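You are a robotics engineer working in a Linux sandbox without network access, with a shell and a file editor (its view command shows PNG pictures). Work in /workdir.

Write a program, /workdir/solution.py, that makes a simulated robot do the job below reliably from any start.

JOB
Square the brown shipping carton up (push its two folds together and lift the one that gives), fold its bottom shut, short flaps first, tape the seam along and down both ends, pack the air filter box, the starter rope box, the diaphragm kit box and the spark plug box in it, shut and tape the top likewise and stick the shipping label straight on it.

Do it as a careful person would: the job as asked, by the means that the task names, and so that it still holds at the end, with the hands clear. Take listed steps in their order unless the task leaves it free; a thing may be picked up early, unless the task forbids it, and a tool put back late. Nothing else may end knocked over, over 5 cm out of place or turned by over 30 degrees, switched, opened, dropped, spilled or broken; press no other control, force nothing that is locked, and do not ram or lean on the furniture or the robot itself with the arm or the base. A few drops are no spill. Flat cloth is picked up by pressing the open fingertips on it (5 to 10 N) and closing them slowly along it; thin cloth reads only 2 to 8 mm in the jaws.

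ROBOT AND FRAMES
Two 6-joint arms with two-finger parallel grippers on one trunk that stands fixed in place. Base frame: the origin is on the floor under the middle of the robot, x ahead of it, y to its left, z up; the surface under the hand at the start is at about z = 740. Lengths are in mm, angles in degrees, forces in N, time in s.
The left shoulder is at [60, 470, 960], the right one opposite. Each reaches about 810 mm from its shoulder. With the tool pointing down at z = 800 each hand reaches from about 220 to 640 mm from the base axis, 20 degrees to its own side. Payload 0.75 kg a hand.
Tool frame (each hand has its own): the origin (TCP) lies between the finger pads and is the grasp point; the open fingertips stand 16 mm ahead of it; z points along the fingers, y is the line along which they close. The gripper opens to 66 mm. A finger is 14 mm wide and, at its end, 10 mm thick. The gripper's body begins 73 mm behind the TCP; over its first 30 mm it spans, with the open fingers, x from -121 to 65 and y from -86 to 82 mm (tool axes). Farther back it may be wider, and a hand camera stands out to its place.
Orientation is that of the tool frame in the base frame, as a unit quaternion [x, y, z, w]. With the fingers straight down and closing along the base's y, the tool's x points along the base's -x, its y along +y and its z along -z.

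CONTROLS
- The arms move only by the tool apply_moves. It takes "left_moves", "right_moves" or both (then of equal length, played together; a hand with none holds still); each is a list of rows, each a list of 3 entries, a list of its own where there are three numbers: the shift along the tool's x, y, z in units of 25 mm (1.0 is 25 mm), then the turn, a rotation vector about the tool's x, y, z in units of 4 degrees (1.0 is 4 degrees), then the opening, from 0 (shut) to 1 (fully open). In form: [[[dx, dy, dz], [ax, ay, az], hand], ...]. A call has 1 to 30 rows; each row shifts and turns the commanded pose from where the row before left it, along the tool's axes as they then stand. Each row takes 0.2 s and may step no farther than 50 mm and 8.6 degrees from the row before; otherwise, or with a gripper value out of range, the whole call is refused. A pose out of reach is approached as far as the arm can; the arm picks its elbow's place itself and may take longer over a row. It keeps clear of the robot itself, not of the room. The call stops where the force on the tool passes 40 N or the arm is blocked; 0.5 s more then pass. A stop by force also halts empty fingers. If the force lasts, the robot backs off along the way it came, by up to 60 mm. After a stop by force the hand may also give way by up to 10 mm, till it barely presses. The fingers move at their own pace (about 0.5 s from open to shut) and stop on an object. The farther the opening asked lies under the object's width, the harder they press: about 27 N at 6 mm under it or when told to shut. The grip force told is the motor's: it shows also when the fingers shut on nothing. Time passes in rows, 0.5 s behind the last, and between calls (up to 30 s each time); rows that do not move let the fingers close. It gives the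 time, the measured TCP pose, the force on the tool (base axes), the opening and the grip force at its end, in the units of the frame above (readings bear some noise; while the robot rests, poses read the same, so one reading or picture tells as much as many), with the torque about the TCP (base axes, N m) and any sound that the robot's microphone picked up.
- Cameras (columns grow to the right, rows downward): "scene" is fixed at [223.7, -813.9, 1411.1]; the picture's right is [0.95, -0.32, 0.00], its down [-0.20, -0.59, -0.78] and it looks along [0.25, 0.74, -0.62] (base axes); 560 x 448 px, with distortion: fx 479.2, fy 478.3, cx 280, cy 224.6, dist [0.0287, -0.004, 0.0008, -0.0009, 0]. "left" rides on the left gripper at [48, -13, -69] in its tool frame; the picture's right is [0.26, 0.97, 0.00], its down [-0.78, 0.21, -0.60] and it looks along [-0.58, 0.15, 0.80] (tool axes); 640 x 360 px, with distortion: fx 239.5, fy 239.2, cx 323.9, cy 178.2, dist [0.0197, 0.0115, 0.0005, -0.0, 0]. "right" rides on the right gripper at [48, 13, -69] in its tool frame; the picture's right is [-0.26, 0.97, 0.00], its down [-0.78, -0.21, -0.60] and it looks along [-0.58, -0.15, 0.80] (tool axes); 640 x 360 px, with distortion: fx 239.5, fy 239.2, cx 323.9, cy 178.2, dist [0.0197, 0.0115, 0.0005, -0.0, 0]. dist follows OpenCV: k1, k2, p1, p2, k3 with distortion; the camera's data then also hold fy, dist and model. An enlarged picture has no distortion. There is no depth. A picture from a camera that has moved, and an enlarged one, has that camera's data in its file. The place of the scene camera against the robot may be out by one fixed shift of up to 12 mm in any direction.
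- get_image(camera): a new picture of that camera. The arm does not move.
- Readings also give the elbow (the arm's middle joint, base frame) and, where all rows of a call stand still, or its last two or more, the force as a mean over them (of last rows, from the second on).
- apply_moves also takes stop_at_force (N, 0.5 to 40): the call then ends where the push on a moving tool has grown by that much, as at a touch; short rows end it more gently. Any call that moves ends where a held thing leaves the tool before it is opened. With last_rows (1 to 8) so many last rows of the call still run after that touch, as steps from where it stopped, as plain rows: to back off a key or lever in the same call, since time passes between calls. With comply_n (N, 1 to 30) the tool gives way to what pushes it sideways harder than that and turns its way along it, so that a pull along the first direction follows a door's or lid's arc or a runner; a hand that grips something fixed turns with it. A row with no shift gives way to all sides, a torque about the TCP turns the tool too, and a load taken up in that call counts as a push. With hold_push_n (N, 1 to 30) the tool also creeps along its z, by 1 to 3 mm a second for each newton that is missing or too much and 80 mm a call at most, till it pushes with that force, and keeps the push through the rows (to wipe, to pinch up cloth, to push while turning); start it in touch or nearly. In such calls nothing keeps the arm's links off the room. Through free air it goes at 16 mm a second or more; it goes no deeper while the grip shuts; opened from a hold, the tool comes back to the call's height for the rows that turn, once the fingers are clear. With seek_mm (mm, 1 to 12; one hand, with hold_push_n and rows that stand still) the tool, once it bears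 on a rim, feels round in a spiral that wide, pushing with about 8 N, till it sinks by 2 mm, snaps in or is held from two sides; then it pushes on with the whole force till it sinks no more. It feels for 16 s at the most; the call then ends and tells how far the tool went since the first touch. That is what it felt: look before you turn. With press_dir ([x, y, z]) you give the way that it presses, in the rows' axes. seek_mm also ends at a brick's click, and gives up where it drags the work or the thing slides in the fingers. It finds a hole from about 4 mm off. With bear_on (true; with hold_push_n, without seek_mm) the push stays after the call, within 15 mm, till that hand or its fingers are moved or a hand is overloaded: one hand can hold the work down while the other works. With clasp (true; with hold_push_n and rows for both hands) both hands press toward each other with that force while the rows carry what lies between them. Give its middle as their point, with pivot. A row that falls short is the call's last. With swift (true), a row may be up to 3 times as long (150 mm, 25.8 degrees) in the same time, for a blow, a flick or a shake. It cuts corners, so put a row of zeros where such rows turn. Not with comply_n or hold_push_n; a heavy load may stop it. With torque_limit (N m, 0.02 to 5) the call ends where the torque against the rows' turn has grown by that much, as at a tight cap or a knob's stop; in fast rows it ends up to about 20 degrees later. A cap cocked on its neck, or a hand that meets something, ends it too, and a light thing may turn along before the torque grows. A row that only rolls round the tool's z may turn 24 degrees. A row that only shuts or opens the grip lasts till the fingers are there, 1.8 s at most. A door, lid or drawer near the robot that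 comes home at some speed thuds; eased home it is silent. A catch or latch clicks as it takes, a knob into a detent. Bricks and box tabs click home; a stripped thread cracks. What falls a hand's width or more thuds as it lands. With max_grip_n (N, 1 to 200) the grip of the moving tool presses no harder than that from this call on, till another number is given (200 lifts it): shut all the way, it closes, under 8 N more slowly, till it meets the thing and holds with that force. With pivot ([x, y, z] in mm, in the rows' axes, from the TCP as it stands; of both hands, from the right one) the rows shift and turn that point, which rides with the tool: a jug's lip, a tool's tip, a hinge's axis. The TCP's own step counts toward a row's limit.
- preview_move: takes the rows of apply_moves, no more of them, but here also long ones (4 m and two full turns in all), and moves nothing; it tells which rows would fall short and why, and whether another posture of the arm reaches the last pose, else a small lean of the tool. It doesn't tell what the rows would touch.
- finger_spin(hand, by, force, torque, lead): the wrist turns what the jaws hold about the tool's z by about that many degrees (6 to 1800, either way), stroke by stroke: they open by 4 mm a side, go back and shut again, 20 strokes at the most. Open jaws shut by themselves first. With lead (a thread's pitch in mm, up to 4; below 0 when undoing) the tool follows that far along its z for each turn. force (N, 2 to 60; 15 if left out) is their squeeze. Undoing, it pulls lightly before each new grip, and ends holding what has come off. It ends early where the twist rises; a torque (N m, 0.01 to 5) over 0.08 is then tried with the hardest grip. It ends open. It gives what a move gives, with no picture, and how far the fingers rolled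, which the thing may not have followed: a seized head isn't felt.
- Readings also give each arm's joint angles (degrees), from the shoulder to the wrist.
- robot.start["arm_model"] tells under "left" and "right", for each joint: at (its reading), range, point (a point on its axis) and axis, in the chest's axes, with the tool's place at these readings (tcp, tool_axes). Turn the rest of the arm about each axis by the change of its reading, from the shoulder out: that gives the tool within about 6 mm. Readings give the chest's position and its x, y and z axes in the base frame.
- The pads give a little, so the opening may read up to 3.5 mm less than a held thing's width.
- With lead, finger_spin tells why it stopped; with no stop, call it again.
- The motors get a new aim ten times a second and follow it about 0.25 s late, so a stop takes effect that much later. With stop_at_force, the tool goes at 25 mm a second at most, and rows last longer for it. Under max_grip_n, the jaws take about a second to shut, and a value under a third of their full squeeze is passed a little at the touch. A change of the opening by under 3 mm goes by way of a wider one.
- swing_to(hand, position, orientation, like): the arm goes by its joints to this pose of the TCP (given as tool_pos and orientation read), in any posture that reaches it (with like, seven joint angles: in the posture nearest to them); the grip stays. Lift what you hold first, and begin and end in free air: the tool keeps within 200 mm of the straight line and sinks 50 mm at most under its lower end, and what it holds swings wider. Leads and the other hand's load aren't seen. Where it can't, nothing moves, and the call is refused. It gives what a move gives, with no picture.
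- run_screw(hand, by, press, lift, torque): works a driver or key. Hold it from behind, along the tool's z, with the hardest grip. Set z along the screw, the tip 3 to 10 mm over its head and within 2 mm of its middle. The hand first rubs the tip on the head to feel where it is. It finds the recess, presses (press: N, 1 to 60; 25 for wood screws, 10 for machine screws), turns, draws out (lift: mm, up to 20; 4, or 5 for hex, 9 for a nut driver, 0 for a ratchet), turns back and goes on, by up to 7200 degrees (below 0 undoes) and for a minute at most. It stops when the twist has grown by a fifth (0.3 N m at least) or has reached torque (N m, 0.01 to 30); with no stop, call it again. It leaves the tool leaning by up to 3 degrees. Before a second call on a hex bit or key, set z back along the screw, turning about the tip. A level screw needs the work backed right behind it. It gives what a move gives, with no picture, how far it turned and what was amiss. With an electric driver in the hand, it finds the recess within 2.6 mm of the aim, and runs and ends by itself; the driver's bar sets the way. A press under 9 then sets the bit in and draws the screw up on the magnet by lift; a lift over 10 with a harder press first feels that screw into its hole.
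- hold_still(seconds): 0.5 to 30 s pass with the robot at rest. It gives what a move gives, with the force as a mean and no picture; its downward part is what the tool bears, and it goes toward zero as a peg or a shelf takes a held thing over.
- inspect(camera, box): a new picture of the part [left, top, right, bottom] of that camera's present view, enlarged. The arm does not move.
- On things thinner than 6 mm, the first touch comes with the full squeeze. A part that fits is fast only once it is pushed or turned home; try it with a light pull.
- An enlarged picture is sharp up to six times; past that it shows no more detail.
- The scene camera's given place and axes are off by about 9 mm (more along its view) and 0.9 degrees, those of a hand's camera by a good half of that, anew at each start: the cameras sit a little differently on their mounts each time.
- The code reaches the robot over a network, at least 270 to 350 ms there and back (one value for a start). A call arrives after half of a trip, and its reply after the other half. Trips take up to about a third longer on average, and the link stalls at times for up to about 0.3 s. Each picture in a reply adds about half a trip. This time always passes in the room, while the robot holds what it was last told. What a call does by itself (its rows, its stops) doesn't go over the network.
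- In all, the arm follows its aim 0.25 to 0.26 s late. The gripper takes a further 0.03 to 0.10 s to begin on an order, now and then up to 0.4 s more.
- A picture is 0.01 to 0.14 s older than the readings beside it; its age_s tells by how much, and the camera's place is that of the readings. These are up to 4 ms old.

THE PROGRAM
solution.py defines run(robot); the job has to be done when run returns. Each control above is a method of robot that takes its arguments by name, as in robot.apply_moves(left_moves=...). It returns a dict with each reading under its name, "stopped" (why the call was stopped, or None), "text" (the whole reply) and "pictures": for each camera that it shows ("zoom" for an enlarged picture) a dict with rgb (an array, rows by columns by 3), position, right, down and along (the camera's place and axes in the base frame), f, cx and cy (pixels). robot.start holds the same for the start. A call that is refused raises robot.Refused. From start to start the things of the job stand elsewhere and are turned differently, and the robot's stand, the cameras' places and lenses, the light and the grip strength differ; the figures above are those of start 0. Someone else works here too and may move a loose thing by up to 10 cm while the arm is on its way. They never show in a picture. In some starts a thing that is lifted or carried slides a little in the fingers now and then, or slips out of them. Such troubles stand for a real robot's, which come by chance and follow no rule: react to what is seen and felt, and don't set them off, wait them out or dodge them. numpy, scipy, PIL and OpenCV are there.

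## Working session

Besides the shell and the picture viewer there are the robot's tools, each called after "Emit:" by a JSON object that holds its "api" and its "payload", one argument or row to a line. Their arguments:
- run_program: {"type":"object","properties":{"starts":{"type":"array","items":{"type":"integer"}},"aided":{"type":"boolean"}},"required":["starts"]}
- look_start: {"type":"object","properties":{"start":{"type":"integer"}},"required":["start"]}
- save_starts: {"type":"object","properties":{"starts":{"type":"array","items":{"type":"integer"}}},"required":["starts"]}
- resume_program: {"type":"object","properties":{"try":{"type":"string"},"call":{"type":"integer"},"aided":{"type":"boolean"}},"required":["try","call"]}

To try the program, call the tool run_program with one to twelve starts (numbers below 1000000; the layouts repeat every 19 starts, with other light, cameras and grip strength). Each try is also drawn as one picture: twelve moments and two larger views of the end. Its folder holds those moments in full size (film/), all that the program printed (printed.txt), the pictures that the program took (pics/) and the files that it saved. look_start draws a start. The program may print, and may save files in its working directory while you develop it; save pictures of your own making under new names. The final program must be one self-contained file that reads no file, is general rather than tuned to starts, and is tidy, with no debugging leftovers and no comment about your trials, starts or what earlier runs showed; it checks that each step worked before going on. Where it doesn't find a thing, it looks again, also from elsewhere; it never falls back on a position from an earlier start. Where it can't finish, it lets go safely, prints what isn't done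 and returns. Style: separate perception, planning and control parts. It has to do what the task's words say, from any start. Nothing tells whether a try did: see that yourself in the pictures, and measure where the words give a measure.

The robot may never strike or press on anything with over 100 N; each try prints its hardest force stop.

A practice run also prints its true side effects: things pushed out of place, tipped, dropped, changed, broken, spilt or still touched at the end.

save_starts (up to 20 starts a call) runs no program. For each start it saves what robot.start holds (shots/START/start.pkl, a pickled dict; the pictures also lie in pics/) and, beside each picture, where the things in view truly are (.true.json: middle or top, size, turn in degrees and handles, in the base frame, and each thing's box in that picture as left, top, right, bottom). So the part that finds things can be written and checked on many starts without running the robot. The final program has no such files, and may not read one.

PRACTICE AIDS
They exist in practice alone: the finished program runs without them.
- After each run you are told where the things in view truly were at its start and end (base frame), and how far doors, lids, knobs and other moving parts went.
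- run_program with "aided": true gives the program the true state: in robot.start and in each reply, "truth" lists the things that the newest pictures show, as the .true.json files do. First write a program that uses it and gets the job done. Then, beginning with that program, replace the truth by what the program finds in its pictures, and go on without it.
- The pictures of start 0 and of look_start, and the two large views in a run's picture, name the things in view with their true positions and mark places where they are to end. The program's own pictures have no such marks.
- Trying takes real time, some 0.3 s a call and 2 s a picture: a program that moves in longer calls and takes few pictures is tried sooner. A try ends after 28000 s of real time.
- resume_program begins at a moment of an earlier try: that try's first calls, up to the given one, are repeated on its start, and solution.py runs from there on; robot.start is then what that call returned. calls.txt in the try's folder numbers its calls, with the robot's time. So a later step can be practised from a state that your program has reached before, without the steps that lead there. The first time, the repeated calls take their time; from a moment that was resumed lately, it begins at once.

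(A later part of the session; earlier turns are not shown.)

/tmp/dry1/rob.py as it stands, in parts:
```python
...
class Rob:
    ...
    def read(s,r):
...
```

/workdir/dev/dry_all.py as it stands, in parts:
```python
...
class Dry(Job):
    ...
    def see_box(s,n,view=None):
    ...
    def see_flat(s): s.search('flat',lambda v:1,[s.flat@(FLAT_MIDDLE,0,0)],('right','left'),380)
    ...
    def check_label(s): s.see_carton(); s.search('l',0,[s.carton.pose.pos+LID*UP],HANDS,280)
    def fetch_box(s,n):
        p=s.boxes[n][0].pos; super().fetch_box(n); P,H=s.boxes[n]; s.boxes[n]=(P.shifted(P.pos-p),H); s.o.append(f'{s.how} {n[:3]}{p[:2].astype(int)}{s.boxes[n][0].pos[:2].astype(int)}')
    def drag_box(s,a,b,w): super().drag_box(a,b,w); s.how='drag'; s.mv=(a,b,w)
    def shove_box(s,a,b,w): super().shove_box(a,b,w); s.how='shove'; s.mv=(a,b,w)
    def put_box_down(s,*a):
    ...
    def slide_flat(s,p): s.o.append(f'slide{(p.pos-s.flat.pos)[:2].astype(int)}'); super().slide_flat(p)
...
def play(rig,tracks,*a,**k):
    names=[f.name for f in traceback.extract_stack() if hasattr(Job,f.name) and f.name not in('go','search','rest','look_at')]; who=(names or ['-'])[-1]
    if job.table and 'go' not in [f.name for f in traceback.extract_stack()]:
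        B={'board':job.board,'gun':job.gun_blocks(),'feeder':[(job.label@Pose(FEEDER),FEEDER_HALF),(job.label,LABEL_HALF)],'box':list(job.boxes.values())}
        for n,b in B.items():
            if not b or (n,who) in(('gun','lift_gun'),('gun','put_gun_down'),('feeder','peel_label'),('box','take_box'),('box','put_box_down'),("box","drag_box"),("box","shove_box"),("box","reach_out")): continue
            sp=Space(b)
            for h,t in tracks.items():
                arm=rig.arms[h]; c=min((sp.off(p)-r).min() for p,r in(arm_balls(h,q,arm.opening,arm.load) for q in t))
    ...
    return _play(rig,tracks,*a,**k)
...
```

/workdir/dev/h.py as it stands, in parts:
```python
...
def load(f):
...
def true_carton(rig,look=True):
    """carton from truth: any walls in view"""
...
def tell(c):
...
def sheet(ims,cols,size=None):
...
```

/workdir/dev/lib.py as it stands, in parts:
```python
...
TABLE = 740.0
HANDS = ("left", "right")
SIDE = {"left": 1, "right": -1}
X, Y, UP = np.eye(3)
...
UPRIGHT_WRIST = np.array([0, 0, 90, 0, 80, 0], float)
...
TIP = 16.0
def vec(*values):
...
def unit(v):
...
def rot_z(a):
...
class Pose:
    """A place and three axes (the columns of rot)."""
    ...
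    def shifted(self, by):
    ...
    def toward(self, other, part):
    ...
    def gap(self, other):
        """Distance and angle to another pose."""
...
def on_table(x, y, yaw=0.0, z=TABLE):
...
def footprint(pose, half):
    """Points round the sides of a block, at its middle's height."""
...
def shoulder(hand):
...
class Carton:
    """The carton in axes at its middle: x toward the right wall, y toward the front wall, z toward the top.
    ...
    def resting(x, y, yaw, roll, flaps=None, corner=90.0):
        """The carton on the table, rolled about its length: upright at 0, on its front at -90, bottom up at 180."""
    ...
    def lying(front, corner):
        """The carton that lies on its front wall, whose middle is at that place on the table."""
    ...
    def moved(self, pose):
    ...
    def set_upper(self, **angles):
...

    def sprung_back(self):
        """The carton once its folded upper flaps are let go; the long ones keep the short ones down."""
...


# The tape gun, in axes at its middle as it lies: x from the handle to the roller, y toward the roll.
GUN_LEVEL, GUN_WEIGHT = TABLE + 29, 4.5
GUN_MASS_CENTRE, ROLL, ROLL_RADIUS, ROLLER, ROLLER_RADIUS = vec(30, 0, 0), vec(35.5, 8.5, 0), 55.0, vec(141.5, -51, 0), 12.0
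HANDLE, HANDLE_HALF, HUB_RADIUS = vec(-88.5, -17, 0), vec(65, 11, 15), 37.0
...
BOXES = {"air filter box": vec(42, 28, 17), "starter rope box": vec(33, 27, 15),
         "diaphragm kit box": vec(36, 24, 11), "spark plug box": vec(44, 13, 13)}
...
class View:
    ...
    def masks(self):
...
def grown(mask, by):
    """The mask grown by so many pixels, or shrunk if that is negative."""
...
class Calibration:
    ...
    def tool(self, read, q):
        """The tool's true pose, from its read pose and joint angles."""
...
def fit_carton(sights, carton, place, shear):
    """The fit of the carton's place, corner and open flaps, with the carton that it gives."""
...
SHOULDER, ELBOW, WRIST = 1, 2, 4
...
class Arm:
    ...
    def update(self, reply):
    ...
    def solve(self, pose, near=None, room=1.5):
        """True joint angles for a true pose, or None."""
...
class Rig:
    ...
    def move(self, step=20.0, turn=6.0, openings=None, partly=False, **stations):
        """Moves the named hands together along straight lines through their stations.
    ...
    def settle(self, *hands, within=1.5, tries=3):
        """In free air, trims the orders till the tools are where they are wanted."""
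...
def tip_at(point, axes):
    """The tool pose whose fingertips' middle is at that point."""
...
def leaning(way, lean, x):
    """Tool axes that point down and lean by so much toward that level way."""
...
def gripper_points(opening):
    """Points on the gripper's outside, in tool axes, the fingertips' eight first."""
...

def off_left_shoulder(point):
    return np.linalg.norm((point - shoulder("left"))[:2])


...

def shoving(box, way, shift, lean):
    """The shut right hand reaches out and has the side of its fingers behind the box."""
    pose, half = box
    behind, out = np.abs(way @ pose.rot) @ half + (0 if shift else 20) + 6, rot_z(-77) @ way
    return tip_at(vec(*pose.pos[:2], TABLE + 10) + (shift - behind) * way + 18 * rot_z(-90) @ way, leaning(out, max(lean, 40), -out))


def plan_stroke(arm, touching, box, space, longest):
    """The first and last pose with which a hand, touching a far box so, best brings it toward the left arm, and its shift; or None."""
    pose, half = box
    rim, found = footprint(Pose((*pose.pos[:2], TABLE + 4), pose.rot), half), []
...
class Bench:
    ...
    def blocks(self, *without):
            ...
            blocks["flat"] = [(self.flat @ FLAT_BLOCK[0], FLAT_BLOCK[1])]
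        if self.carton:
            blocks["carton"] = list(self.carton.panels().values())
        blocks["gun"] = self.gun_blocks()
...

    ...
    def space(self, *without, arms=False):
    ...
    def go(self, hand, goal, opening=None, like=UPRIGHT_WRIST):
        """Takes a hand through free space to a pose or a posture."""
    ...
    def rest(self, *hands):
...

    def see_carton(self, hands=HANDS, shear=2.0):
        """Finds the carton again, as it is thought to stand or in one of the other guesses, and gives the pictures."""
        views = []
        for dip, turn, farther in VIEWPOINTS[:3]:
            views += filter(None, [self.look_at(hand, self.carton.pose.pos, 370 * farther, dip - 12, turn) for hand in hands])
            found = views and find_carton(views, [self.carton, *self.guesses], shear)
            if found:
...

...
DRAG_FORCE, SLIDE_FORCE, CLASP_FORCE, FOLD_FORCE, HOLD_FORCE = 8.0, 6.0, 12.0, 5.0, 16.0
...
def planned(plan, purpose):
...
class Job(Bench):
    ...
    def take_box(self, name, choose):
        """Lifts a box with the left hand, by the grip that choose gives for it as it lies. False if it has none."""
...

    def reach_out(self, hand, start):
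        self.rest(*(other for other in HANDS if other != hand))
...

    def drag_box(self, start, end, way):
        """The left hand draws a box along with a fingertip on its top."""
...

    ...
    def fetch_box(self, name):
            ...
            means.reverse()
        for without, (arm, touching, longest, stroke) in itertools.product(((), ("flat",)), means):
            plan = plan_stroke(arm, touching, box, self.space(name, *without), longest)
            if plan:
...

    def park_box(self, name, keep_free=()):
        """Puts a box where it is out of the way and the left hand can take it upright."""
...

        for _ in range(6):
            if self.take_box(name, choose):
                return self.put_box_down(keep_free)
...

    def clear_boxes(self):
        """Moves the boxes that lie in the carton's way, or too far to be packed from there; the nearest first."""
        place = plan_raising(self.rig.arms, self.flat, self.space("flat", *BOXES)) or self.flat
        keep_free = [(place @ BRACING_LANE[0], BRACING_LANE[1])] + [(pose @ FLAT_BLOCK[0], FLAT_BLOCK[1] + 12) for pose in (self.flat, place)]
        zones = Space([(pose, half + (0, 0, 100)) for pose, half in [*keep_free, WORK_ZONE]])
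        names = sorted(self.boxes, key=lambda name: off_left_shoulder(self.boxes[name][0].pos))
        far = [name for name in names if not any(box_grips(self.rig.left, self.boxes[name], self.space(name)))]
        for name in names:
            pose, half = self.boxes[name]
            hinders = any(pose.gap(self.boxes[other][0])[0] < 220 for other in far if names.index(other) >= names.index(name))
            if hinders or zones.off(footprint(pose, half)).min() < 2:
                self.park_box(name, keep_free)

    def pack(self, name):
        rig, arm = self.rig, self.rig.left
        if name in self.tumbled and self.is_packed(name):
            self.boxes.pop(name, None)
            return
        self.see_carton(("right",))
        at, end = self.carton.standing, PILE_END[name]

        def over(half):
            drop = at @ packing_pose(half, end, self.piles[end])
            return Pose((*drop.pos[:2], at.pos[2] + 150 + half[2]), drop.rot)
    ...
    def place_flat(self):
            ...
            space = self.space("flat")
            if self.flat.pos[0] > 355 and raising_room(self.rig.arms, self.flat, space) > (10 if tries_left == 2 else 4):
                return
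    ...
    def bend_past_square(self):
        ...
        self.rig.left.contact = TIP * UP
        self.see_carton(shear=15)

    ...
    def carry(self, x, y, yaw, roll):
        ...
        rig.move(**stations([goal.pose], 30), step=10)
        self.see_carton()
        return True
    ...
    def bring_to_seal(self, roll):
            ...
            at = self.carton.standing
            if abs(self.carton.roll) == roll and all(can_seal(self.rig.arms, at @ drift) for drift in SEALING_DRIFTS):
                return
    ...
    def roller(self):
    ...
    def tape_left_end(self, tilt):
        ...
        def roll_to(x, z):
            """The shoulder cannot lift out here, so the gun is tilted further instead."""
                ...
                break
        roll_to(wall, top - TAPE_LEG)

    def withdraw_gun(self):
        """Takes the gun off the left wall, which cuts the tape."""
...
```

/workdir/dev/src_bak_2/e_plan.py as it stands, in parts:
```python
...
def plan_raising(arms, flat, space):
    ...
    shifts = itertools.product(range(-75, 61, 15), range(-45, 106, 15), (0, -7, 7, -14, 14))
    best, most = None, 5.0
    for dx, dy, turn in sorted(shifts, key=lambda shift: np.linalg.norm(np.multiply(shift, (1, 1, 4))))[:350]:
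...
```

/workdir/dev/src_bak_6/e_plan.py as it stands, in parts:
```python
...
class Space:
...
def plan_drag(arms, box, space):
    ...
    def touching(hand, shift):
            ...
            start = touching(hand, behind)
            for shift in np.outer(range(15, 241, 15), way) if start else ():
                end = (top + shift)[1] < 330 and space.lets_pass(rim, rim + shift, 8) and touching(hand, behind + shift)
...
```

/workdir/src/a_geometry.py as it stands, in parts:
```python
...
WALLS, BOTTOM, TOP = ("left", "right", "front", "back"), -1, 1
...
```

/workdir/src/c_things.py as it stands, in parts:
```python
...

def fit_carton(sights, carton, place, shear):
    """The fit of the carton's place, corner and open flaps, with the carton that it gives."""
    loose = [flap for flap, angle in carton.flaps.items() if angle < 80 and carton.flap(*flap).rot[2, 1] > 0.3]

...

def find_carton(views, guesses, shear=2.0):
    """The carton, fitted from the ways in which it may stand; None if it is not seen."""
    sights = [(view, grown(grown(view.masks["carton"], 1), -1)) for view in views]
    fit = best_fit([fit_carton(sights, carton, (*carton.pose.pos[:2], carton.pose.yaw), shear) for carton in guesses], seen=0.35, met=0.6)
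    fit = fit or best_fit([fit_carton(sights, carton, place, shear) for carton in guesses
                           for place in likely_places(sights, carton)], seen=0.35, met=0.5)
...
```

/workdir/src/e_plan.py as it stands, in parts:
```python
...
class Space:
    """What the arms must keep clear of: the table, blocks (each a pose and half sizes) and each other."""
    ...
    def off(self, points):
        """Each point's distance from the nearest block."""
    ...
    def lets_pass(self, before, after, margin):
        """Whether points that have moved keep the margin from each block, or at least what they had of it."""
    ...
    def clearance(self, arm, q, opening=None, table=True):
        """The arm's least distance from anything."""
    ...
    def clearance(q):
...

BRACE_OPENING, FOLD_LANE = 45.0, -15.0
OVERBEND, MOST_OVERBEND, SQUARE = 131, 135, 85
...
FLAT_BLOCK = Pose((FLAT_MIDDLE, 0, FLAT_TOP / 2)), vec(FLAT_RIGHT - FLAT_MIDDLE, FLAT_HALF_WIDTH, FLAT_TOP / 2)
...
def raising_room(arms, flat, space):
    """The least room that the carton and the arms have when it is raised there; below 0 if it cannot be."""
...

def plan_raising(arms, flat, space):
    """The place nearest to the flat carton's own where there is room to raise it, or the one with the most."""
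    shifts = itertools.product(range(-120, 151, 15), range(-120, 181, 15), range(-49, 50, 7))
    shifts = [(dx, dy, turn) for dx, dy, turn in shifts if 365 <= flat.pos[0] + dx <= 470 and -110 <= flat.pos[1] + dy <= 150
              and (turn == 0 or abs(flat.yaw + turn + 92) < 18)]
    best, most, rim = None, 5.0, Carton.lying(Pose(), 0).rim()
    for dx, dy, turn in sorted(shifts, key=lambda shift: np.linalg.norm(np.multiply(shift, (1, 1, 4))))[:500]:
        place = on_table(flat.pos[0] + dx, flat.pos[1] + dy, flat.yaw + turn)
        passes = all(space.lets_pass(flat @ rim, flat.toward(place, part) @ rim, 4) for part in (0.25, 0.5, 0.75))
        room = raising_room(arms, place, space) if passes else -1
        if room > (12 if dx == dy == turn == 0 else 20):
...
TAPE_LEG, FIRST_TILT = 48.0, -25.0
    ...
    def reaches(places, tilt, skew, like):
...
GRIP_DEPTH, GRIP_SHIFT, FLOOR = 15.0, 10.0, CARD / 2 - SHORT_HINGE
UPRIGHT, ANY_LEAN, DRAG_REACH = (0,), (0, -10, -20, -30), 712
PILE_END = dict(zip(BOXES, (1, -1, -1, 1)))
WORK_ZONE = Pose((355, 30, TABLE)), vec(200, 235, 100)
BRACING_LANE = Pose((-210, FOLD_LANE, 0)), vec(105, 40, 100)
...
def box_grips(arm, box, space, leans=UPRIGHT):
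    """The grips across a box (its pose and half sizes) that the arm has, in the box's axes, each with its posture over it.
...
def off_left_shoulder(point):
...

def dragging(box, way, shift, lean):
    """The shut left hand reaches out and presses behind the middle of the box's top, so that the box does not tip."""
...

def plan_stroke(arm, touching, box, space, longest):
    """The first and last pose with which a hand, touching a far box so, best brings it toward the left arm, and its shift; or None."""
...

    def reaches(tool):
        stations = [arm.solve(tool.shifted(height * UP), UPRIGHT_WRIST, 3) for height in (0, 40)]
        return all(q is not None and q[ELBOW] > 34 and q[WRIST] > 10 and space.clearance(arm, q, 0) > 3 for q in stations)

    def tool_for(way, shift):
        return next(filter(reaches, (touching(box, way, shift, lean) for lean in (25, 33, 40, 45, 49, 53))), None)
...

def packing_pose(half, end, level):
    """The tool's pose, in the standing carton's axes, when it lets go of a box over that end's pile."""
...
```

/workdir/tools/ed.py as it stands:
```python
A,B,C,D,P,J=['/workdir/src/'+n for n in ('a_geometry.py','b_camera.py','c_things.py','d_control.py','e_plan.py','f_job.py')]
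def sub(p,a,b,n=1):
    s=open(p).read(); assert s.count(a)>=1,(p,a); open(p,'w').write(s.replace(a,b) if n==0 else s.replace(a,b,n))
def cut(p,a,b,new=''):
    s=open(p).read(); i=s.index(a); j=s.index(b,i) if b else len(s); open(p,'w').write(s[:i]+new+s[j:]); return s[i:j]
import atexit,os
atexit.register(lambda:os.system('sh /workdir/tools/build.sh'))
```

```bash
cd /workdir; PYTHONPATH=tools python3 - <<'E'
from ed import *
sub(J,'for without, (arm, touching, longest, stroke) in itertools.product(((), ("flat",)), means):','for (arm, touching, longest, stroke), margin, without in itertools.product(means, (11, 4), ((), ("flat",))):')
sub(J,'self.space(name, *without), longest)','self.space(name, *without), longest, margin)')
sub(P,'def plan_stroke(arm, touching, box, space, longest):','def plan_stroke(arm, touching, box, space, longest, margin):')
sub(P,'''        return all(q is not None and q[ELBOW] > 34 and q[WRIST] > 10 and space.clearance(arm, q, 0) > 3 for q in stations)

    def tool_for''','''        return all(q is not None and q[ELBOW] > 34 and q[WRIST] > 10 and space.clearance(arm, q, 0, table=False) > margin for q in stations)

    def tool_for''')
E
cd dev; (python3 dry_all.py 2 0 4 6 & python3 dry_all.py 2 9 17 1; wait) 2>&1 | cut -c1-400; sed -n '/^class TableMap/,$p' ../src/c_things.py
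```

```text
9 t336 c13 air dia drag spa[650  86][529 258] spa shove sta[639 -85][627 -41] shove sta[627 -41][615   1] drag sta[615   1][636 241] sta reach_out/feeder/r=2 shove_box/feeder/r=7
0 t290 c14 spa sta dia shove air[629 -78][622  -3] drag air[622  -3][550 -22] drag air[550 -22][478 174] air reach_out/board/r=11 shove_box/board/r=11
17 t302 c10 air sta dia shove spa[ 610 -111][610 -21] shove spa[610 -21][604  -6] shove spa[604  -6][582  32] spa reach_out/feeder/r=5 shove_box/feeder/r=8
4 t297 c12 dia air drag spa[634 227][543 279] spa shove sta[595 -95][602  -5] shove sta[602  -5][577  31] sta reach_out/feeder/r=4 shove_box/feeder/r=7 reach_out/board/r=15 shove_box/board/r=15
1 t228 c8 air spa drag sta[638  90][555 266] sta
6 t289 c9 air spa sta shove dia[604 -34][606  -4] shove dia[606  -4][596  24] drag dia[596  24][498 192] dia
class TableMap:
    """Which cells of the table's plane were seen to be bare table, and which were seen white."""

    CELL = 10.0
    PLACES = np.stack([*np.mgrid[180:820:CELL, -300:700:CELL], np.full((64, 100), TABLE)], -1)

    def __init__(self, views):
        self.bare, self.white = np.zeros((2, *self.PLACES.shape[:2]), bool)
        for view in views:
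            sight = self.PLACES - view.pose.pos
            pixels = view.project(self.PLACES)
            shown = view.shows(pixels) & (sight @ view.pose.rot[:, 2] > 100) & (np.linalg.norm(sight, axis=2) < -2.6 * sight[..., 2])
            self.bare |= shown & at_pixels(grown(view.masks["table"], -1), pixels)
            self.white |= shown & at_pixels(view.masks["white"], pixels)

    def all_in(self, cells, points):
        index = np.round((points - self.PLACES[0, 0])[:, :2] / self.CELL).astype(int)
        return ((index >= 0) & (index < cells.shape)).all() and cells[tuple(index.T)].all()

    def covered_by(self, blocks, margin):
        return np.any([off_block(self.PLACES, pose, half + (0, 0, 100)) < margin for pose, half in blocks], axis=0)

    def usable(self, loose):
        """The cells where a thing can be put, once the loose blocks are out of the way."""
        table = grown(grown(self.bare, -1), 1)
        return grown(grown(table | (self.covered_by(loose, 25) & filled(table)), 2), -3)

    def board(self, known):
        """Blocks for the white board that leans back on its foot behind the things, if it was seen."""
        found = blobs(self.white & ~grown(grown(self.bare, -1), 1) & ~self.covered_by(known, 35) & (self.PLACES[..., 0] > 540), 40)
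        if not found:
            return []
        x, y, _ = self.PLACES[found[0]].T
        foot = y[x < x.min() + 60]
        return [(Pose((x.min() - 10 + back + 100, (foot.min() + foot.max()) / 2, TABLE)), vec(100, np.ptp(foot) / 2 + 30, height))
                for back, height in ((0, 60), (25, 130), (60, 280))]
```

```bash
cd /workdir; PYTHONPATH=tools python3 - <<'E'
from ed import *
sub(P,'''    def reaches(tool):
        stations = [arm.solve(tool.shifted(height * UP), UPRIGHT_WRIST, 3) for height in (0, 40)]''','''    def reaches(tool):
        stations = (arm.solve(tool.shifted(height * UP), UPRIGHT_WRIST, 3) for height in (0, 40, 10, 20))''')
sub(J,'product(means, (11, 4),','product(means, (9, 3),')
sub(J,'''        for _ in range(6):
            if self.take_box(name, choose):''','''        for _ in range(8):
            if self.take_box(name, choose):''')
E
cd dev; (python3 dry_all.py 2 0 4 6 & python3 dry_all.py 2 9 17 1; wait) 2>&1 | cut -c1-400
```

```text
9 t285 c10 air dia drag spa[650  86][529 258] spa shove sta[639 -85][636 -55] shove sta[636 -55][628 -10] FAIL making room: there is no way to get at the starter rope box @clear_boxes>park_box>fetch_box>fetch_box reach_out/feeder/r=13 shove_box/feeder/r=14
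0 t290 c12 spa sta dia shove air[629 -78][622  -3] drag air[622  -3][550 -22] drag air[550 -22][478 174] air reach_out/board/r=11 shove_box/board/r=11
17 t318 c12 air sta dia shove spa[ 610 -111][617 -21] shove spa[617 -21][610  -8] shove spa[610  -8][594  33] drag spa[594  33][491 181] spa reach_out/board/r=11 shove_box/board/r=11
4 t343 c12 dia air drag spa[634 227][543 279] spa shove sta[595 -95][608 -21] shove sta[608 -21][599  -8] shove sta[599  -8][594   5] drag sta[594   5][552 241] sta reach_out/board/r=10 reach_out/feeder/r=14 shove_box/board/r=10 shove_box/feeder/r=14
1 t228 c8 air spa drag sta[638  90][555 266] sta
6 t265 c8 air spa sta shove dia[604 -34][581   4] drag dia[581   4][560 244] dia reach_out/board/r=14 shove_box/board/r=14 shove_box/feeder/r=11
```

```bash
cd /workdir/dev; ls ../runs/071_start57/views | tr '\n' ' '; cat > t_s.py <<'E'
from h import *
class R: pass
def truth_of(vs):
    r=R(); r.robot=R(); T={}
    for v in vs: T.update(v.truth)
    r.robot.truth=T; r.robot.fresh=set(T); return true_carton(r,False)
for run,ids in (('071_start57',(188,190)),):
    vs=[load(f'../runs/{run}/views/{k:04d}.view') for k in ids]; c=truth_of(vs); print('true',tell(c))
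    sights=[(v, grown(grown(v.masks["carton"], 1), -1)) for v in vs]
    for shear,corner in((2,86),(15,86),(15,65),(15,110)):
        g=Carton.resting(412,-28,-62,180,None,corner); t=time.time(); f=fit_carton(sights,g,(412,-28,-62),shear); print(shear,corner,tell(f.carton),f'seen {f.seen:.2f} met {f.met:.2f}',f.doubt[:4],round(time.time()-t))
E
python3 t_s.py
```

```text
0004.view 0006.view 0008.view 0011.view 0014.view 0016.view 0018.view 0020.view 0023.view 0025.view 0028.view 0031.view 0033.view 0035.view 0040.view 0042.view 0044.view 0047.view 0049.view 0056.view 0071.view 0090.view 0104.view 0115.view 0119.view 0134.view 0142.view 0147.view 0148.view 0160.view 0162.view 0165.view 0167.view 0175.view 0176.view 0185.view 0190.view 0196.view 0214.view 0216.view 0226.view 0227.view 0236.view 0240.view 0242.view 0244.view 0253.view 0255.view 0257.view 0265.view 0267.view 0269.view 0271.view 0280.view 0282.view 0284.view Traceback (most recent call last):
  File "/workdir/dev/t_s.py", line 8, in <module>
    vs=[load(f'../runs/{run}/views/{k:04d}.view') for k in ids]; c=truth_of(vs); print('true',tell(c))
        ~~~~^^^^^^^^^^^^^^^^^^^^^^^^^^^^^^^^^^^^^
  File "/workdir/dev/h.py", line 56, in load
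    v=pickle.load(open(f,'rb')); v.smooth=cv2.GaussianBlur(v.rgb.astype(np.float32),(0,0),0.6); return v
                  ~~~~^^^^^^^^
FileNotFoundError: [Errno 2] No such file or directory: '../runs/071_start57/views/0188.view'
```

```bash
cd /workdir; PYTHONPATH=tools python3 - <<'E'
from ed import *
cut(P,'def plan_stroke(','def packing_pose','''def plan_stroke(arm, touching, box, space, longest):
    """The first and last pose with which a hand, touching a far box so, best brings it toward the left arm, and its shift; or None."""
    pose, half = box
    rim = footprint(Pose((*pose.pos[:2], TABLE + 4), pose.rot), half)

    def room(tool):
        least = 9.0
        for height in (0, 40, 10, 20):
            q = arm.solve(tool.shifted(height * UP), UPRIGHT_WRIST, 3)
            if q is None or q[ELBOW] < 34 or q[WRIST] < 10:
                return 0.0
            least = min(least, space.clearance(arm, q, 0, table=False))
        return least

    def tool_for(way, shift):
        return max((touching(box, way, shift, lean) for lean in (25, 33, 40, 45, 49, 53)), key=room)

    def remoteness(shift):
        return max(off_left_shoulder(pose.pos + shift), 520) + 0.15 * np.linalg.norm(shift)

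    best, least = None, remoteness(np.zeros(3)) - 10
    for way in (rot_z(turn) @ X for turn in range(70, 211, 7)):
        start = tool_for(way, 0)
        for length in range(15, longest + 1, 15):
            end, shift = tool_for(way, length), length * way
            tightest = min(map(room, (start, end, start.toward(end, 0.5))))
            if tightest < 3 or (pose.pos + shift)[1] > 330 or not space.lets_pass(rim, rim + shift, 8):
                break
            if remoteness(shift) + 5 * (9 - tightest) < least:
                best, least = (start, end, shift), remoteness(shift) + 5 * (9 - tightest)
    return best


''')
sub(J,'for (arm, touching, longest, stroke), margin, without in itertools.product(means, (9, 3), ((), ("flat",))):','for (arm, touching, longest, stroke), without in itertools.product(means, ((), ("flat",))):')
sub(J,'self.space(name, *without), longest, margin)','self.space(name, *without), longest)')
cut(J,'    def clear_boxes(self):','    def pack(self','''    def clear_boxes(self):
        """Moves the boxes that lie in the carton's way, or too far to be packed from there; the nearest first.

        The flat carton is slid toward the robot to make way for one that the right hand has to shove.
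        """
        distances = {name: off_left_shoulder(pose.pos) for name, (pose, _) in self.boxes.items()}
        names = sorted(distances, key=distances.get)
        wished = self.flat.shifted(min(NEAREST_FLAT + 8 - self.flat.pos[0], 0) * X) if distances[names[-1]] > DRAG_REACH + 20 else self.flat
        place = plan_raising(self.rig.arms, wished, self.space("flat", *BOXES)) or self.flat
        keep_free = [(place @ BRACING_LANE[0], BRACING_LANE[1])] + [(pose @ FLAT_BLOCK[0], FLAT_BLOCK[1] + 12) for pose in (self.flat, place)]
        zones = Space([(pose, half + (0, 0, 100)) for pose, half in [*keep_free, WORK_ZONE]])
        far = [name for name in names if not any(box_grips(self.rig.left, self.boxes[name], self.space(name)))]
        for name in names:
            pose, half = self.boxes[name]
            if distances[name] > DRAG_REACH + 20 and place.pos[0] < self.flat.pos[0] - 20 and flat_passes(self.flat, place, self.space("flat")):
                self.see_flat()
                self.slide_flat(place)
                self.see_flat()
            hinders = any(pose.gap(self.boxes[other][0])[0] < 220 for other in far if names.index(other) >= names.index(name))
            if hinders or zones.off(footprint(pose, half)).min() < 2:
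                self.park_box(name, keep_free)

''')
sub(P,'def plan_raising(arms, flat, space):','''def flat_passes(flat, place, space):
    """Whether the flat carton can be slid to that place."""
    rim = Carton.lying(Pose(), 0).rim()
    return all(space.lets_pass(flat @ rim, flat.toward(place, part) @ rim, 4) for part in (0.25, 0.5, 0.75))


def plan_raising(arms, flat, space):''')
sub(P,'best, most, rim = None, 5.0, Carton.lying(Pose(), 0).rim()','best, most = None, 5.0')
sub(P,'''        passes = all(space.lets_pass(flat @ rim, flat.toward(place, part) @ rim, 4) for part in (0.25, 0.5, 0.75))
        room = raising_room(arms, place, space) if passes else -1''','''        room = raising_room(arms, place, space) if flat_passes(flat, place, space) else -1''')
sub(P,'if 365 <= flat.pos[0] + dx <= 470','if NEAREST_FLAT <= flat.pos[0] + dx <= 470')
sub(P,'BRACE_OPENING, FOLD_LANE = 45.0, -15.0','BRACE_OPENING, FOLD_LANE, NEAREST_FLAT = 45.0, -15.0, 365.0')
sub(J,'self.flat.pos[0] > 355 and','self.flat.pos[0] > NEAREST_FLAT - 10 and')
E
cd dev; (python3 dry_all.py 3 0 4 6 & python3 dry_all.py 3 9 17 1; wait) 2>&1 | cut -c1-400;  sed -i 's/(188,190)/(185,190)/' t_s.py; python3 t_s.py
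```

```text
9 t284 c20 air dia drag spa[650  86][526 255] spa slide[-70   0] shove sta[639 -85][628 -10] FAIL making room: there is no way to get at the starter rope box @clear_boxes>park_box>fetch_box>fetch_box reach_out/feeder/r=14
0 t339 c27 spa sta dia shove air[629 -78][616  11] drag air[616  11][473 164] air slide[-15  15] reach_out/board/r=7 shove_box/board/r=7
17 t352 c21 air sta dia slide[-48  60] shove spa[ 610 -111][608  -6] shove spa[608  -6][596  21] drag spa[596  21][459 137] spa reach_out/feeder/r=10 shove_box/feeder/r=14
4 t359 c16 dia air drag spa[634 227][539 273] spa slide[-32   0] shove sta[595 -95][604  -5] shove sta[604  -5][592  37] sta reach_out/feeder/r=13 shove_box/feeder/r=14
6 t309 c11 air spa sta slide[-32   0] shove dia[604 -34][560  44] dia reach_out/board/r=15 shove_box/board/r=15 shove_box/feeder/r=10 press_folds/box/l=4
1 t293 c17 air spa drag sta[638  90][559 284] sta slide[-45   0] press_folds/box/l=13
true K[433 -14 866] y-48 Z[0 0] c64 B[0 -0 0 0] T[0 -0 0 0]
2 86 K[418 -21 867] y-55 Z[0 0] c73 B[-1 0 3 -0] T[0 0 0 0] seen 0.74 met 0.51 [1.6 1.3 0.9 1.4] 1
15 86 K[429 -12 867] y-48 Z[0 0] c64 B[-1 1 2 0] T[0 0 0 0] seen 0.70 met 0.86 [0.5 0.4 0.3 0.4] 1
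15 65 K[429 -12 867] y-48 Z[0 0] c64 B[-1 1 3 0] T[0 0 0 0] seen 0.71 met 0.87 [0.5 0.4 0.3 0.4] 1
15 110 K[429 -12 867] y-48 Z[0 0] c64 B[-1 1 2 0] T[0 0 0 0] seen 0.69 met 0.86 [0.5 0.4 0.3 0.4] 1
```

```bash
cd /workdir; PYTHONPATH=tools python3 - <<'E'
from ed import *
cut(P,'def shoving(','def plan_stroke','''def shoving(box, way, shift, lean):
    """The shut right hand reaches out and has the side of its fingers behind the box."""
    pose, half = box
    behind, out = np.abs(way @ pose.rot) @ half + (6 if shift else 24), rot_z(-90) @ way
    axes = leaning(out, max(lean, 40), -out) @ rot_z(ROLLS)
    return tip_at(vec(*pose.pos[:2], TABLE + 12) + (shift - behind) * way + 16 * out, axes)


ROLLS=20
''')
sub(P,'space.clearance(arm, q, 0, table=False))\n        return least','space.clearance(arm, q, 0))\n        return least')
sub(P,'''    def remoteness(shift):
        return max(off_left_shoulder(pose.pos + shift), 520) + 0.15 * np.linalg.norm(shift)
''','''    def remoteness(shift):
        """A place counts as worse where neither hand gets behind the box."""
        left, right = (off_shoulder(hand, pose.pos + shift) for hand in HANDS)
        return max(left, 520) + 0.15 * np.linalg.norm(shift) + 2 * max(0, min(left, right + 10) - DRAG_REACH)
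''')
sub(P,'''def off_left_shoulder(point):
    return np.linalg.norm((point - shoulder("left"))[:2])''','''def off_shoulder(hand, point):
    return np.linalg.norm((point - shoulder(hand))[:2])''')
sub(J,'off_left_shoulder(pose.pos)','off_shoulder("left", pose.pos)',0)
E
cd dev; python3 - <<'E'
from h import *
import lib
print(HANDS)
for r in (20,-20):
    lib.ROLLS=r
    T=shoving((on_table(600,0,0,755),vec(33,27,15)),Y,0,45); print(r,T.rot.round(2)[:,1], (T@gripper_points(0))[:,2].min()-TABLE,T@vec(0,84,-73),T@vec(0,-84,-73))
E
```

```text
('left', 'right')
20 [0.2 0.9 0.2] 8.132924089205403 [573.4  27.9 835.2] [ 532.8 -129.9  794.6]
-20 [-0.2  0.9 -0.2] 8.132924089205403 [532.8  27.9 794.6] [ 573.4 -129.9  835.2]
```

```bash
cd /workdir; PYTHONPATH=tools python3 - <<'E'
from ed import *
sub(P,'''    axes = leaning(out, max(lean, 40), -out) @ rot_z(ROLLS)
    return tip_at(vec(*pose.pos[:2], TABLE + 12) + (shift - behind) * way + 16 * out, axes)


ROLLS=20
''','''    point = vec(*pose.pos[:2], TABLE + 13) + (shift - behind) * way + 16 * out
    return tip_at(point, leaning(out, max(lean, 40), -out) @ rot_z(-20))


''')
E
cd dev; (python3 dry_all.py 3 0 4 6 & python3 dry_all.py 3 9 17 1; wait) 2>&1 | cut -c1-400
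```

```text
0 t223 c13 spa sta dia shove air[629 -78][624 -48] FAIL making room: there is no way to get at the air filter box @clear_boxes>park_box>fetch_box>fetch_box reach_out/board/r=9 shove_box/board/r=9
9 t405 c32 air dia drag spa[650  86][526 255] spa slide[-70   0] shove sta[639 -85][573  33] drag sta[573  33][540 270] sta slide[  0 -15] reach_out/feeder/r=12 shove_box/feeder/r=6
4 t355 c29 dia air drag spa[634 227][539 273] spa slide[-32   0] shove sta[595 -95][580   8] drag sta[580   8][485 179] sta reach_out/feeder/r=14 shove_box/feeder/r=8
17 t308 c16 air sta dia slide[-48  60] shove spa[ 610 -111][559  14] spa shove_box/feeder/r=11
6 t309 c13 air spa sta slide[-32   0] shove dia[604 -34][551  38] dia reach_out/board/r=11 shove_box/board/r=11 press_folds/box/l=4
1 t293 c22 air spa drag sta[638  90][559 284] sta slide[-45   0] press_folds/box/l=13
```

```bash
cd /workdir; PYTHONPATH=tools python3 - <<'E'
from ed import *
cut(P,'def dragging(','def shoving(','''def dragging(hand, box, way, shift, lean):
    """The shut hand reaches out and presses behind the middle of the box's top, so that the box does not tip."""
    pose, half = box
    behind = min(1.1 * half[2], *((half[:2] - 9) / (np.abs(way @ pose.rot[:, :2]) + 1e-6)))
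    point = pose.pos + half[2] * UP + (shift - behind) * way
    out = unit((point - shoulder(hand)) * (1, 1, 0))
    return tip_at(point, leaning(out, lean, -out))


''')
sub(P,'''def shoving(box, way, shift, lean):
    """The shut right hand reaches out and has the side of its fingers behind the box."""''','''def shoving(hand, box, way, shift, lean):
    """The shut hand reaches out and has the side of its fingers behind the box."""''')
sub(P,'rot_z(-90) @ way\n','rot_z(90 * SIDE[hand]) @ way\n')
sub(P,'@ rot_z(-20))','@ rot_z(20 * SIDE[hand]))')
sub(P,'def plan_stroke(arm, touching, box, space, longest):','def plan_stroke(arm, touching, reach, box, space):')
sub(P,'if q is None or q[ELBOW] < 34 or q[WRIST] < 10:\n                return 0.0','if q is None or q[ELBOW] < 34 or q[WRIST] < 10 or off_shoulder(arm.hand, tool @ (TIP * UP)) > reach:\n                return 0.0')
sub(P,'touching(box, way, shift, lean)','touching(arm.hand, box, way, shift, lean)')
sub(P,'range(15, longest + 1, 15)','range(15, 241, 15)')
cut(J,'    def drag_box(self, start','    def park_box','''    def drag_box(self, hand, start, end, way):
        """Draws a box along with a fingertip on its top."""
        rig, press = self.rig, -DRAG_FORCE * UP
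        rig.move(**{hand: [start, (start, press), (start, press + 2 * way), (end, press + 4 * way)]}, step=8, partly=True)
        for pull in (6, 8, 10):
            if (end.pos - rig.arms[hand].pose.pos) @ way < 8:
                break
            rig.move(**{hand: [(end, press + (pull - 1) * way), (end, press + pull * way)]}, partly=True)
        rig.move(**{hand: [(end, press + 2 * way), (end, press), end, end.shifted(40 * UP)]}, step=8, partly=True)

    def shove_box(self, hand, start, end, way):
        """Shoves a box along with the side of the fingers."""
        self.rig.move(**{hand: [start, end, end.shifted(-12 * way), end.shifted(45 * UP - 12 * way)]}, step=7, partly=True)

    def fetch_box(self, name, rather_shove):
        """Gets a box that is too far for a grip nearer to the left arm, if need be with the flat carton giving way."""
        rig = self.rig
        self.see_box(name)
        pose, half = self.boxes[name]
        means = [("left", dragging, DRAG_REACH + 14, self.drag_box), ("right", dragging, DRAG_REACH, self.drag_box)]
        means.insert(0 if rather_shove else 2, ("right", shoving, SHOVE_REACH, self.shove_box))
        for without, (hand, touching, reach, stroke) in itertools.product(((), ("flat",)), means):
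            plan = plan_stroke(rig.arms[hand], touching, reach, (pose, half), self.space(name, *without))
            if plan:
                break
        start, end, shift = planned(plan, f"get at the {name}")
        self.rest(*(other for other in HANDS if other != hand))
        self.go(hand, start.shifted(45 * UP), 0)
        rig.move(**{hand: [start.shifted(10 * UP)]})
        rig.settle(hand)
        self.boxes[name] = pose.shifted(shift / 2), half
        self.tumbled.add(name)
        stroke(hand, start, end, unit(shift))
        self.rest("right")
        self.see_box(name)

''')
cut(J,'    def reach_out(','    def drag_box(')
sub(J,'''        for _ in range(8):
            if self.take_box(name, choose):
                return self.put_box_down(keep_free)
            self.fetch_box(name)''','''        for strokes in range(8):
            if self.take_box(name, choose):
                return self.put_box_down(keep_free)
            self.fetch_box(name, rather_shove=strokes >= 2 and off_shoulder("left", self.boxes[name][0].pos) > DRAG_REACH)''')
sub(P,'UPRIGHT, ANY_LEAN, DRAG_REACH = (0,), (0, -10, -20, -30), 712','UPRIGHT, ANY_LEAN, DRAG_REACH, SHOVE_REACH = (0,), (0, -10, -20, -30), 712, 750')
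E
cd dev; python3 - <<'E'
s=open('dry_all.py').read()
s=s.replace("def fetch_box(s,n):","def fetch_box(s,n,rather_shove):").replace("super().fetch_box(n);","super().fetch_box(n,rather_shove);")
s=s.replace("def drag_box(s,a,b,w): super().drag_box(a,b,w); s.how='drag'","def drag_box(s,h,a,b,w): super().drag_box(h,a,b,w); s.how='drag'+h[0]")
s=s.replace("def shove_box(s,a,b,w): super().shove_box(a,b,w)","def shove_box(s,h,a,b,w): super().shove_box(h,a,b,w)").replace('"reach_out"','"fetch_box"')
open('dry_all.py','w').write(s)
E
(python3 dry_all.py 3 0 4 6 & python3 dry_all.py 3 9 17 1; wait) 2>&1 | cut -c1-400
```

```text
0 t313 c22 spa sta dia dragr air[629 -78][514  79] air slide[-15  15]
9 t371 c23 air dia dragl spa[650  86][526 255] spa slide[-70   0] dragr sta[639 -85][550  36] sta slide[  0 -15]
17 t313 c14 air sta dia slide[-48  60] dragr spa[ 610 -111][493  98] spa
4 t330 c19 dia air dragl spa[634 227][539 273] spa slide[-32   0] dragr sta[595 -95][556  49] sta
6 t310 c13 air spa sta slide[-32   0] dragr dia[604 -34][551  38] dia press_folds/box/l=4
1 t293 c19 air spa dragl sta[638  90][559 284] sta slide[-45   0] press_folds/box/l=13
```

```bash
cd /workdir/dev; python3 - <<'E'
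from h import *
class R: pass
def truth_of(vs):
    r=R(); r.robot=R(); T={}
    for v in vs: T.update(v.truth)
    r.robot.truth=T; r.robot.fresh=set(T); return true_carton(r,False)
ims=[]
for k in (175,176,185,190):
    v=load(f'../runs/071_start57/views/{k:04d}.view'); print(k,v.hand,tell(truth_of([v])))
E
python3 ../tools/lg.py 071_start57 176 190; grep -n "^#18[0-9] swing" ../runs/071_start57/log.txt | cut -c1-80
```

```text
175 left K[ 400 -120  818] y-77 Z[56 13] c86 B[0 -0 0 0] T[0 -0 0 0]
176 right K[ 400 -120  818] y-77 Z[56 13] c86 B[0 -0 0 0] T[0 -0 0 0]
185 left K[433 -14 866] y-48 Z[0 0] c64 B[0 -0 0 0] T[0 -0 0 0]
190 right K[432 -14 866] y-48 Z[0 0] c64 B[0 -0 0 0] T[0 0 0 0]
177 [3] L(378 15 864) F(-2 5 3) w39.6 q(50 36 116 -17 -52 -22) R(408 -260 857) F(2 0 0) w39.7 q(10 40 139 -47 -91 -90)  
178 [2] L(377 13 864) F(-6 17 2) w39.9 q(50 36 116 -18 -52 -22) R(407 -259 858) F(4 -14 -5) w40.3 q(10 40 139 -47 -90 -90)  
179 [27] L(399 105 899) F(-11 11 6) w40.5 q(33 31 125 -42 -67 76) R(492 -124 900) F(5 -8 4) w40.3 q(23 48 58 -132 -84 74)  
180 [2] L(406 114 897) F(4 -3 -3) w39.1 q(31 31 126 -42 -67 76) R(498 -138 894) F(1 -0 2) w39.4 q(22 48 59 -134 -84 73)  
181 [3] L(392 138 893) F(4 -2 -5) w39.1 q(29 29 131 -44 -70 75) R(511 -162 894) F(-8 -2 0) w39.4 q(19 49 57 -134 -86 72)  
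182 [12] L(401 193 1030) F(-3 2 -1) w65.4 q(36 -10 136 -18 -21 8) R(512 -162 894) F(-8 -2 1) w39.4 q(19 49 57 -134 -86 72)  
183 swing_to[] L(417 153 1040) F(-3 4 -1) w65.4 q(43 -5 116 -9 15 -1) R(512 -162 894) F(-5 -2 1) w39.4 q(19 49 57 -134 -86 72)  
184 [7] L(309 109 1101) F(-3 4 -3) w65.4 q(53 4 78 4 80 -16) R(511 -162 894) F(-5 -1 1) w39.4 q(19 49 57 -134 -86 72)  
186 [17] L(309 109 1102) F(-2 3 -3) w65.4 q(53 4 78 4 81 -16) R(687 -402 1296) F(7 -1 1) w65.6 q(1 16 65 -101 -18 39)  
187 swing_to[] L(309 109 1102) F(-2 3 -2) w65.4 q(53 4 78 4 81 -16) R(593 -582 1425) F(7 -1 1) w65.6 q(-7 3 66 -87 12 25)  
188 [30] L(309 108 1102) F(-2 2 0) w65.4 q(53 5 78 4 81 -16) R(311 -152 1226) F(5 6 7) w65.6 q(51 8 48 1 108 -17)  
189 [10] L(309 108 1102) F(-0 2 -1) w65.4 q(54 5 78 5 81 -16) R(304 -160 1100) F(4 5 2) w65.6 q(51 -4 89 1 78 -17)  
183:#183 swing_to {'hand': 'left', 'position': [419.4826663084538, 150.391692753
187:#187 swing_to {'hand': 'right', 'position': [580.3112256784565, -579.9497362
```

```bash
cd /workdir; PYTHONPATH=tools python3 - <<'E'
from ed import *
sub(J,'''    def see_carton(self, hands=HANDS, shear=2.0):
        """Finds the carton again, as it is thought to stand or in one of the other guesses, and gives the pictures."""
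        views = []''','''    def see_carton(self, hands=HANDS):
        """Finds the carton again, as it is thought to stand or in one of the other guesses, and gives the pictures."""
        views = []''')
sub(J,'[self.carton, *self.guesses], shear)','[self.carton, *self.guesses])')
sub(J,'self.see_carton(shear=15)','self.see_carton()',0)
sub(C,'def fit_carton(sights, carton, place, shear):\n    """The fit of the carton\'s place, corner and open flaps, with the carton that it gives."""\n',
 'def fit_carton(sights, carton, place):\n    """The fit of the carton\'s place, corner and open flaps, with the carton that it gives."""\n    shear = 2 if min(carton.flaps[wall, BOTTOM] for wall in WALLS) >= 80 else 15\n')
sub(C,'def find_carton(views, guesses, shear=2.0):','def find_carton(views, guesses):')
sub(C,'carton.pose.yaw), shear) for','carton.pose.yaw)) for')
sub(C,'fit_carton(sights, carton, place, shear) for','fit_carton(sights, carton, place) for')
sub(J,'''            if abs(self.carton.roll) == roll and all(''','''            square = abs(self.carton.corner - 89) < 7
            if square and abs(self.carton.roll) == roll and all(''')
sub(J,'''        roll_to(wall, top - TAPE_LEG)
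''','''        roll_to(wall, top - TAPE_LEG)
        roll_to(self.roller[0] - 4, top - TAPE_LEG)
''')
cut(A,'    def sprung_back(self):','\n\n# The tape gun','''    def let_go(self):
        """The ways in which the carton may stand once its upper flaps, folded or not, have sprung back."""
        cartons = [self.moved(self.pose) for _ in range(4)]
        for carton, (short, near, far) in zip(cartons, ((8, -8, -8), (60, -8, -8), (88, 52, -8), (88, 52, 52))):
            carton.set_upper(left=short, right=short, near=near, far=far)
        return cartons
''')
sub(J,'''        if self.carton:
            self.guesses.append(self.carton.sprung_back())''','''        if self.carton and self.carton.roll != -90:
            self.guesses += self.carton.let_go()''')
E
grep -l "peel_label" runs/*/notes.txt; grep -h -B1 "peel_label" runs/06*/notes.txt | cut -c1-120; sed -n '/^def find_label/,/^def gun_reds/p' src/c_things.py; sed -n '/^def box_in_carton/,/^def find_label/p' src/c_things.py
```

```text
runs/061_start1/notes.txt
runs/061_start13/notes.txt
runs/061_start14/notes.txt
runs/063_start23/notes.txt
runs/063_start26/notes.txt
runs/063_start36/notes.txt
[509 t1156 c99] carry 400 100 -90 0 true K[389 104 792] y-92 Z[0 0] c87 B[90 90 90 90] T[90 90 90 90] err [ 3. -4.  0.] 
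[522 t1184 c100] peel_label  true K[389 104 792] y-92 Z[0 0] c87 B[90 90 90 90] T[90 90 90 90] err [ 3. -4.  0.] -1.2 
--
[551 t1252 c150] carry 400 100 -90 0 true K[396 100 792] y-92 Z[0 0] c88 B[90 90 90 90] T[90 90 90 90] err [5. 4. 0.] 0.
[561 t1277 c151] peel_label  true K[395 100 792] y-92 Z[0 0] c88 B[90 90 90 90] T[90 90 90 90] err [5. 4. 0.] 0.2 
--
[493 t1116 c103] carry 400 100 -90 0 true K[396 103 792] y-92 Z[0 0] c88 B[90 90 90 90] T[90 90 90 90] err [-1. -3.  0.]
[503 t1143 c103] peel_label  true K[396 103 792] y-92 Z[0 0] c88 B[90 90 90 90] T[90 90 90 90] err [-1. -3.  0.] -0.7 
--
[797 t1719 c175] carry 400 100 -90 0 true K[388 101 792] y-93 Z[0 0] c88 B[90 90 90 90] T[90 90 90 90] err [5. 0. 0.] 0.
[809 t1746 c177] peel_label  true K[388 102 792] y-93 Z[0 0] c88 B[90 90 90 90] T[90 90 90 90] err [5. 0. 0.] 0.2 
--
[568 t1238 c109] carry 400 100 -90 0 true K[396 101 792] y-91 Z[0 0] c89 B[90 90 90 90] T[90 90 90 90] err [ 3. -2.  0.]
[582 t1269 c109] peel_label  true K[396 101 792] y-91 Z[0 0] c89 B[90 90 90 90] T[90 90 90 90] err [ 3. -2.  0.] -0.1 
--
[580 t1293 c122] carry 400 100 -90 0 true K[398 100 792] y-93 Z[0 0] c88 B[90 90 90 90] T[90 90 90 90] err [ 1. -0.  0.]
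[594 t1325 c123] peel_label  true K[398  99 792] y-93 Z[0 0] c88 B[90 90 90 90] T[90 90 90 90] err [ 1. -0.  0.] 0.4 
--
[609 t1352 c125] see_carton  true K[398 100 792] y-93 Z[0 0] c88 B[90 90 90 90] T[90 90 90 90] err [1. 1. 0.] 0.2 
[618 t1369 c126] FAIL in peel_label the label was not found
--
[625 t1382 c128] see_carton  true K[398 100 792] y-93 Z[0 0] c88 B[90 90 90 90] T[90 90 90 90] err [1. 0. 0.] 0.1 
[634 t1400 c129] FAIL in peel_label the label was not found
def find_label(view, near=None, level=LABEL_LEVEL):
    """The pose of the label that lies flat at that height, or None. Its y points away from the robot."""
    fits = []
    for blob, place in patches(view, "white", level, 93, near):
        fits += [Fit([(view, blob)], lambda values: [on_table(*values, level) @ corners(LABEL_HALF)[::2]],
                     (*place[:2], yaw), (30, 30, 40), (16, 6, 4), 2.5) for yaw in (-135, -90, -45, 0)]
    fit = best_fit(fits)
    return fit and on_table(*fit.values[:2], wrap(fit.values[2] + 90, 180) - 90, level)


def gun_reds():
def box_in_carton(view, name, carton):
    """Whether the view shows the box's colour inside the open carton."""
    inside = carton.standing @ (corners(vec(HALF_LENGTH, HALF_WIDTH, 0))[::2] + SHORT_HINGE * UP)
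    return (view.masks[BOX_COLOURS[name]] & silhouette(view, [inside])).sum() > 150


def find_label(view, near=None, level=LABEL_LEVEL):
```

```bash
cd /workdir/dev; python3 - <<'E'
from h import *
ims=[]
for run,n in (('061_start1',522),('061_start13',561),('061_start14',503),('063_start23',809),('063_start26',582),('063_start36',594)):
    fs=sorted(glob.glob(f'../runs/{run}/views/*.view')); f=min(fs,key=lambda f:abs(int(f[-9:-5])-n-1)); v=load(f); print(run,f[-9:-5],v.hand,v.opening)
    im=v.rgb[...,::-1].copy(); im[v.masks['white']]=(255,0,255); ims.append(cv2.hconcat([v.rgb[...,::-1],im]))
sheet(ims,1,(960,270))
E
sed -n '/peel_label/,$p' ../runs/063_start36/notes.txt | cut -c1-150 | head -20
```

```text
061_start1 0528 left 39.9
061_start13 0566 left 39.4
061_start14 0509 left 39.7
063_start23 0817 left 40.0
063_start26 0588 left 39.7
063_start36 0606 left 66.2
[594 t1325 c123] peel_label  true K[398  99 792] y-93 Z[0 0] c88 B[90 90 90 90] T[90 90 90 90] err [ 1. -0.  0.] 0.4 
[599 t1334 c123] FAIL in lay_label right hand out of reach, approached as far as the arm can: row 4 (row 4: joint 4 at its end (1 is at the shoulder);
[604 t1342 c124] FAIL in recover right hand out of reach, approached as far as the arm can: row 1 (row 1: joint 4 at its end (1 is at the shoulder); s
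[609 t1352 c125] see_carton  true K[398 100 792] y-93 Z[0 0] c88 B[90 90 90 90] T[90 90 90 90] err [1. 1. 0.] 0.2 
[618 t1369 c126] FAIL in peel_label the label was not found
[621 t1374 c126] recover  true K[398  99 792] y-93 Z[0 0] c88 B[90 90 90 90] T[90 90 90 90] err [1. 1. 0.] 0.3 
[625 t1382 c128] see_carton  true K[398 100 792] y-93 Z[0 0] c88 B[90 90 90 90] T[90 90 90 90] err [1. 0. 0.] 0.1 
[634 t1400 c129] FAIL in peel_label the label was not found
[637 t1405 c129] recover  true K[398  99 792] y-93 Z[0 0] c88 B[90 90 90 90] T[90 90 90 90] err [1. 0. 0.] 0.1 
```

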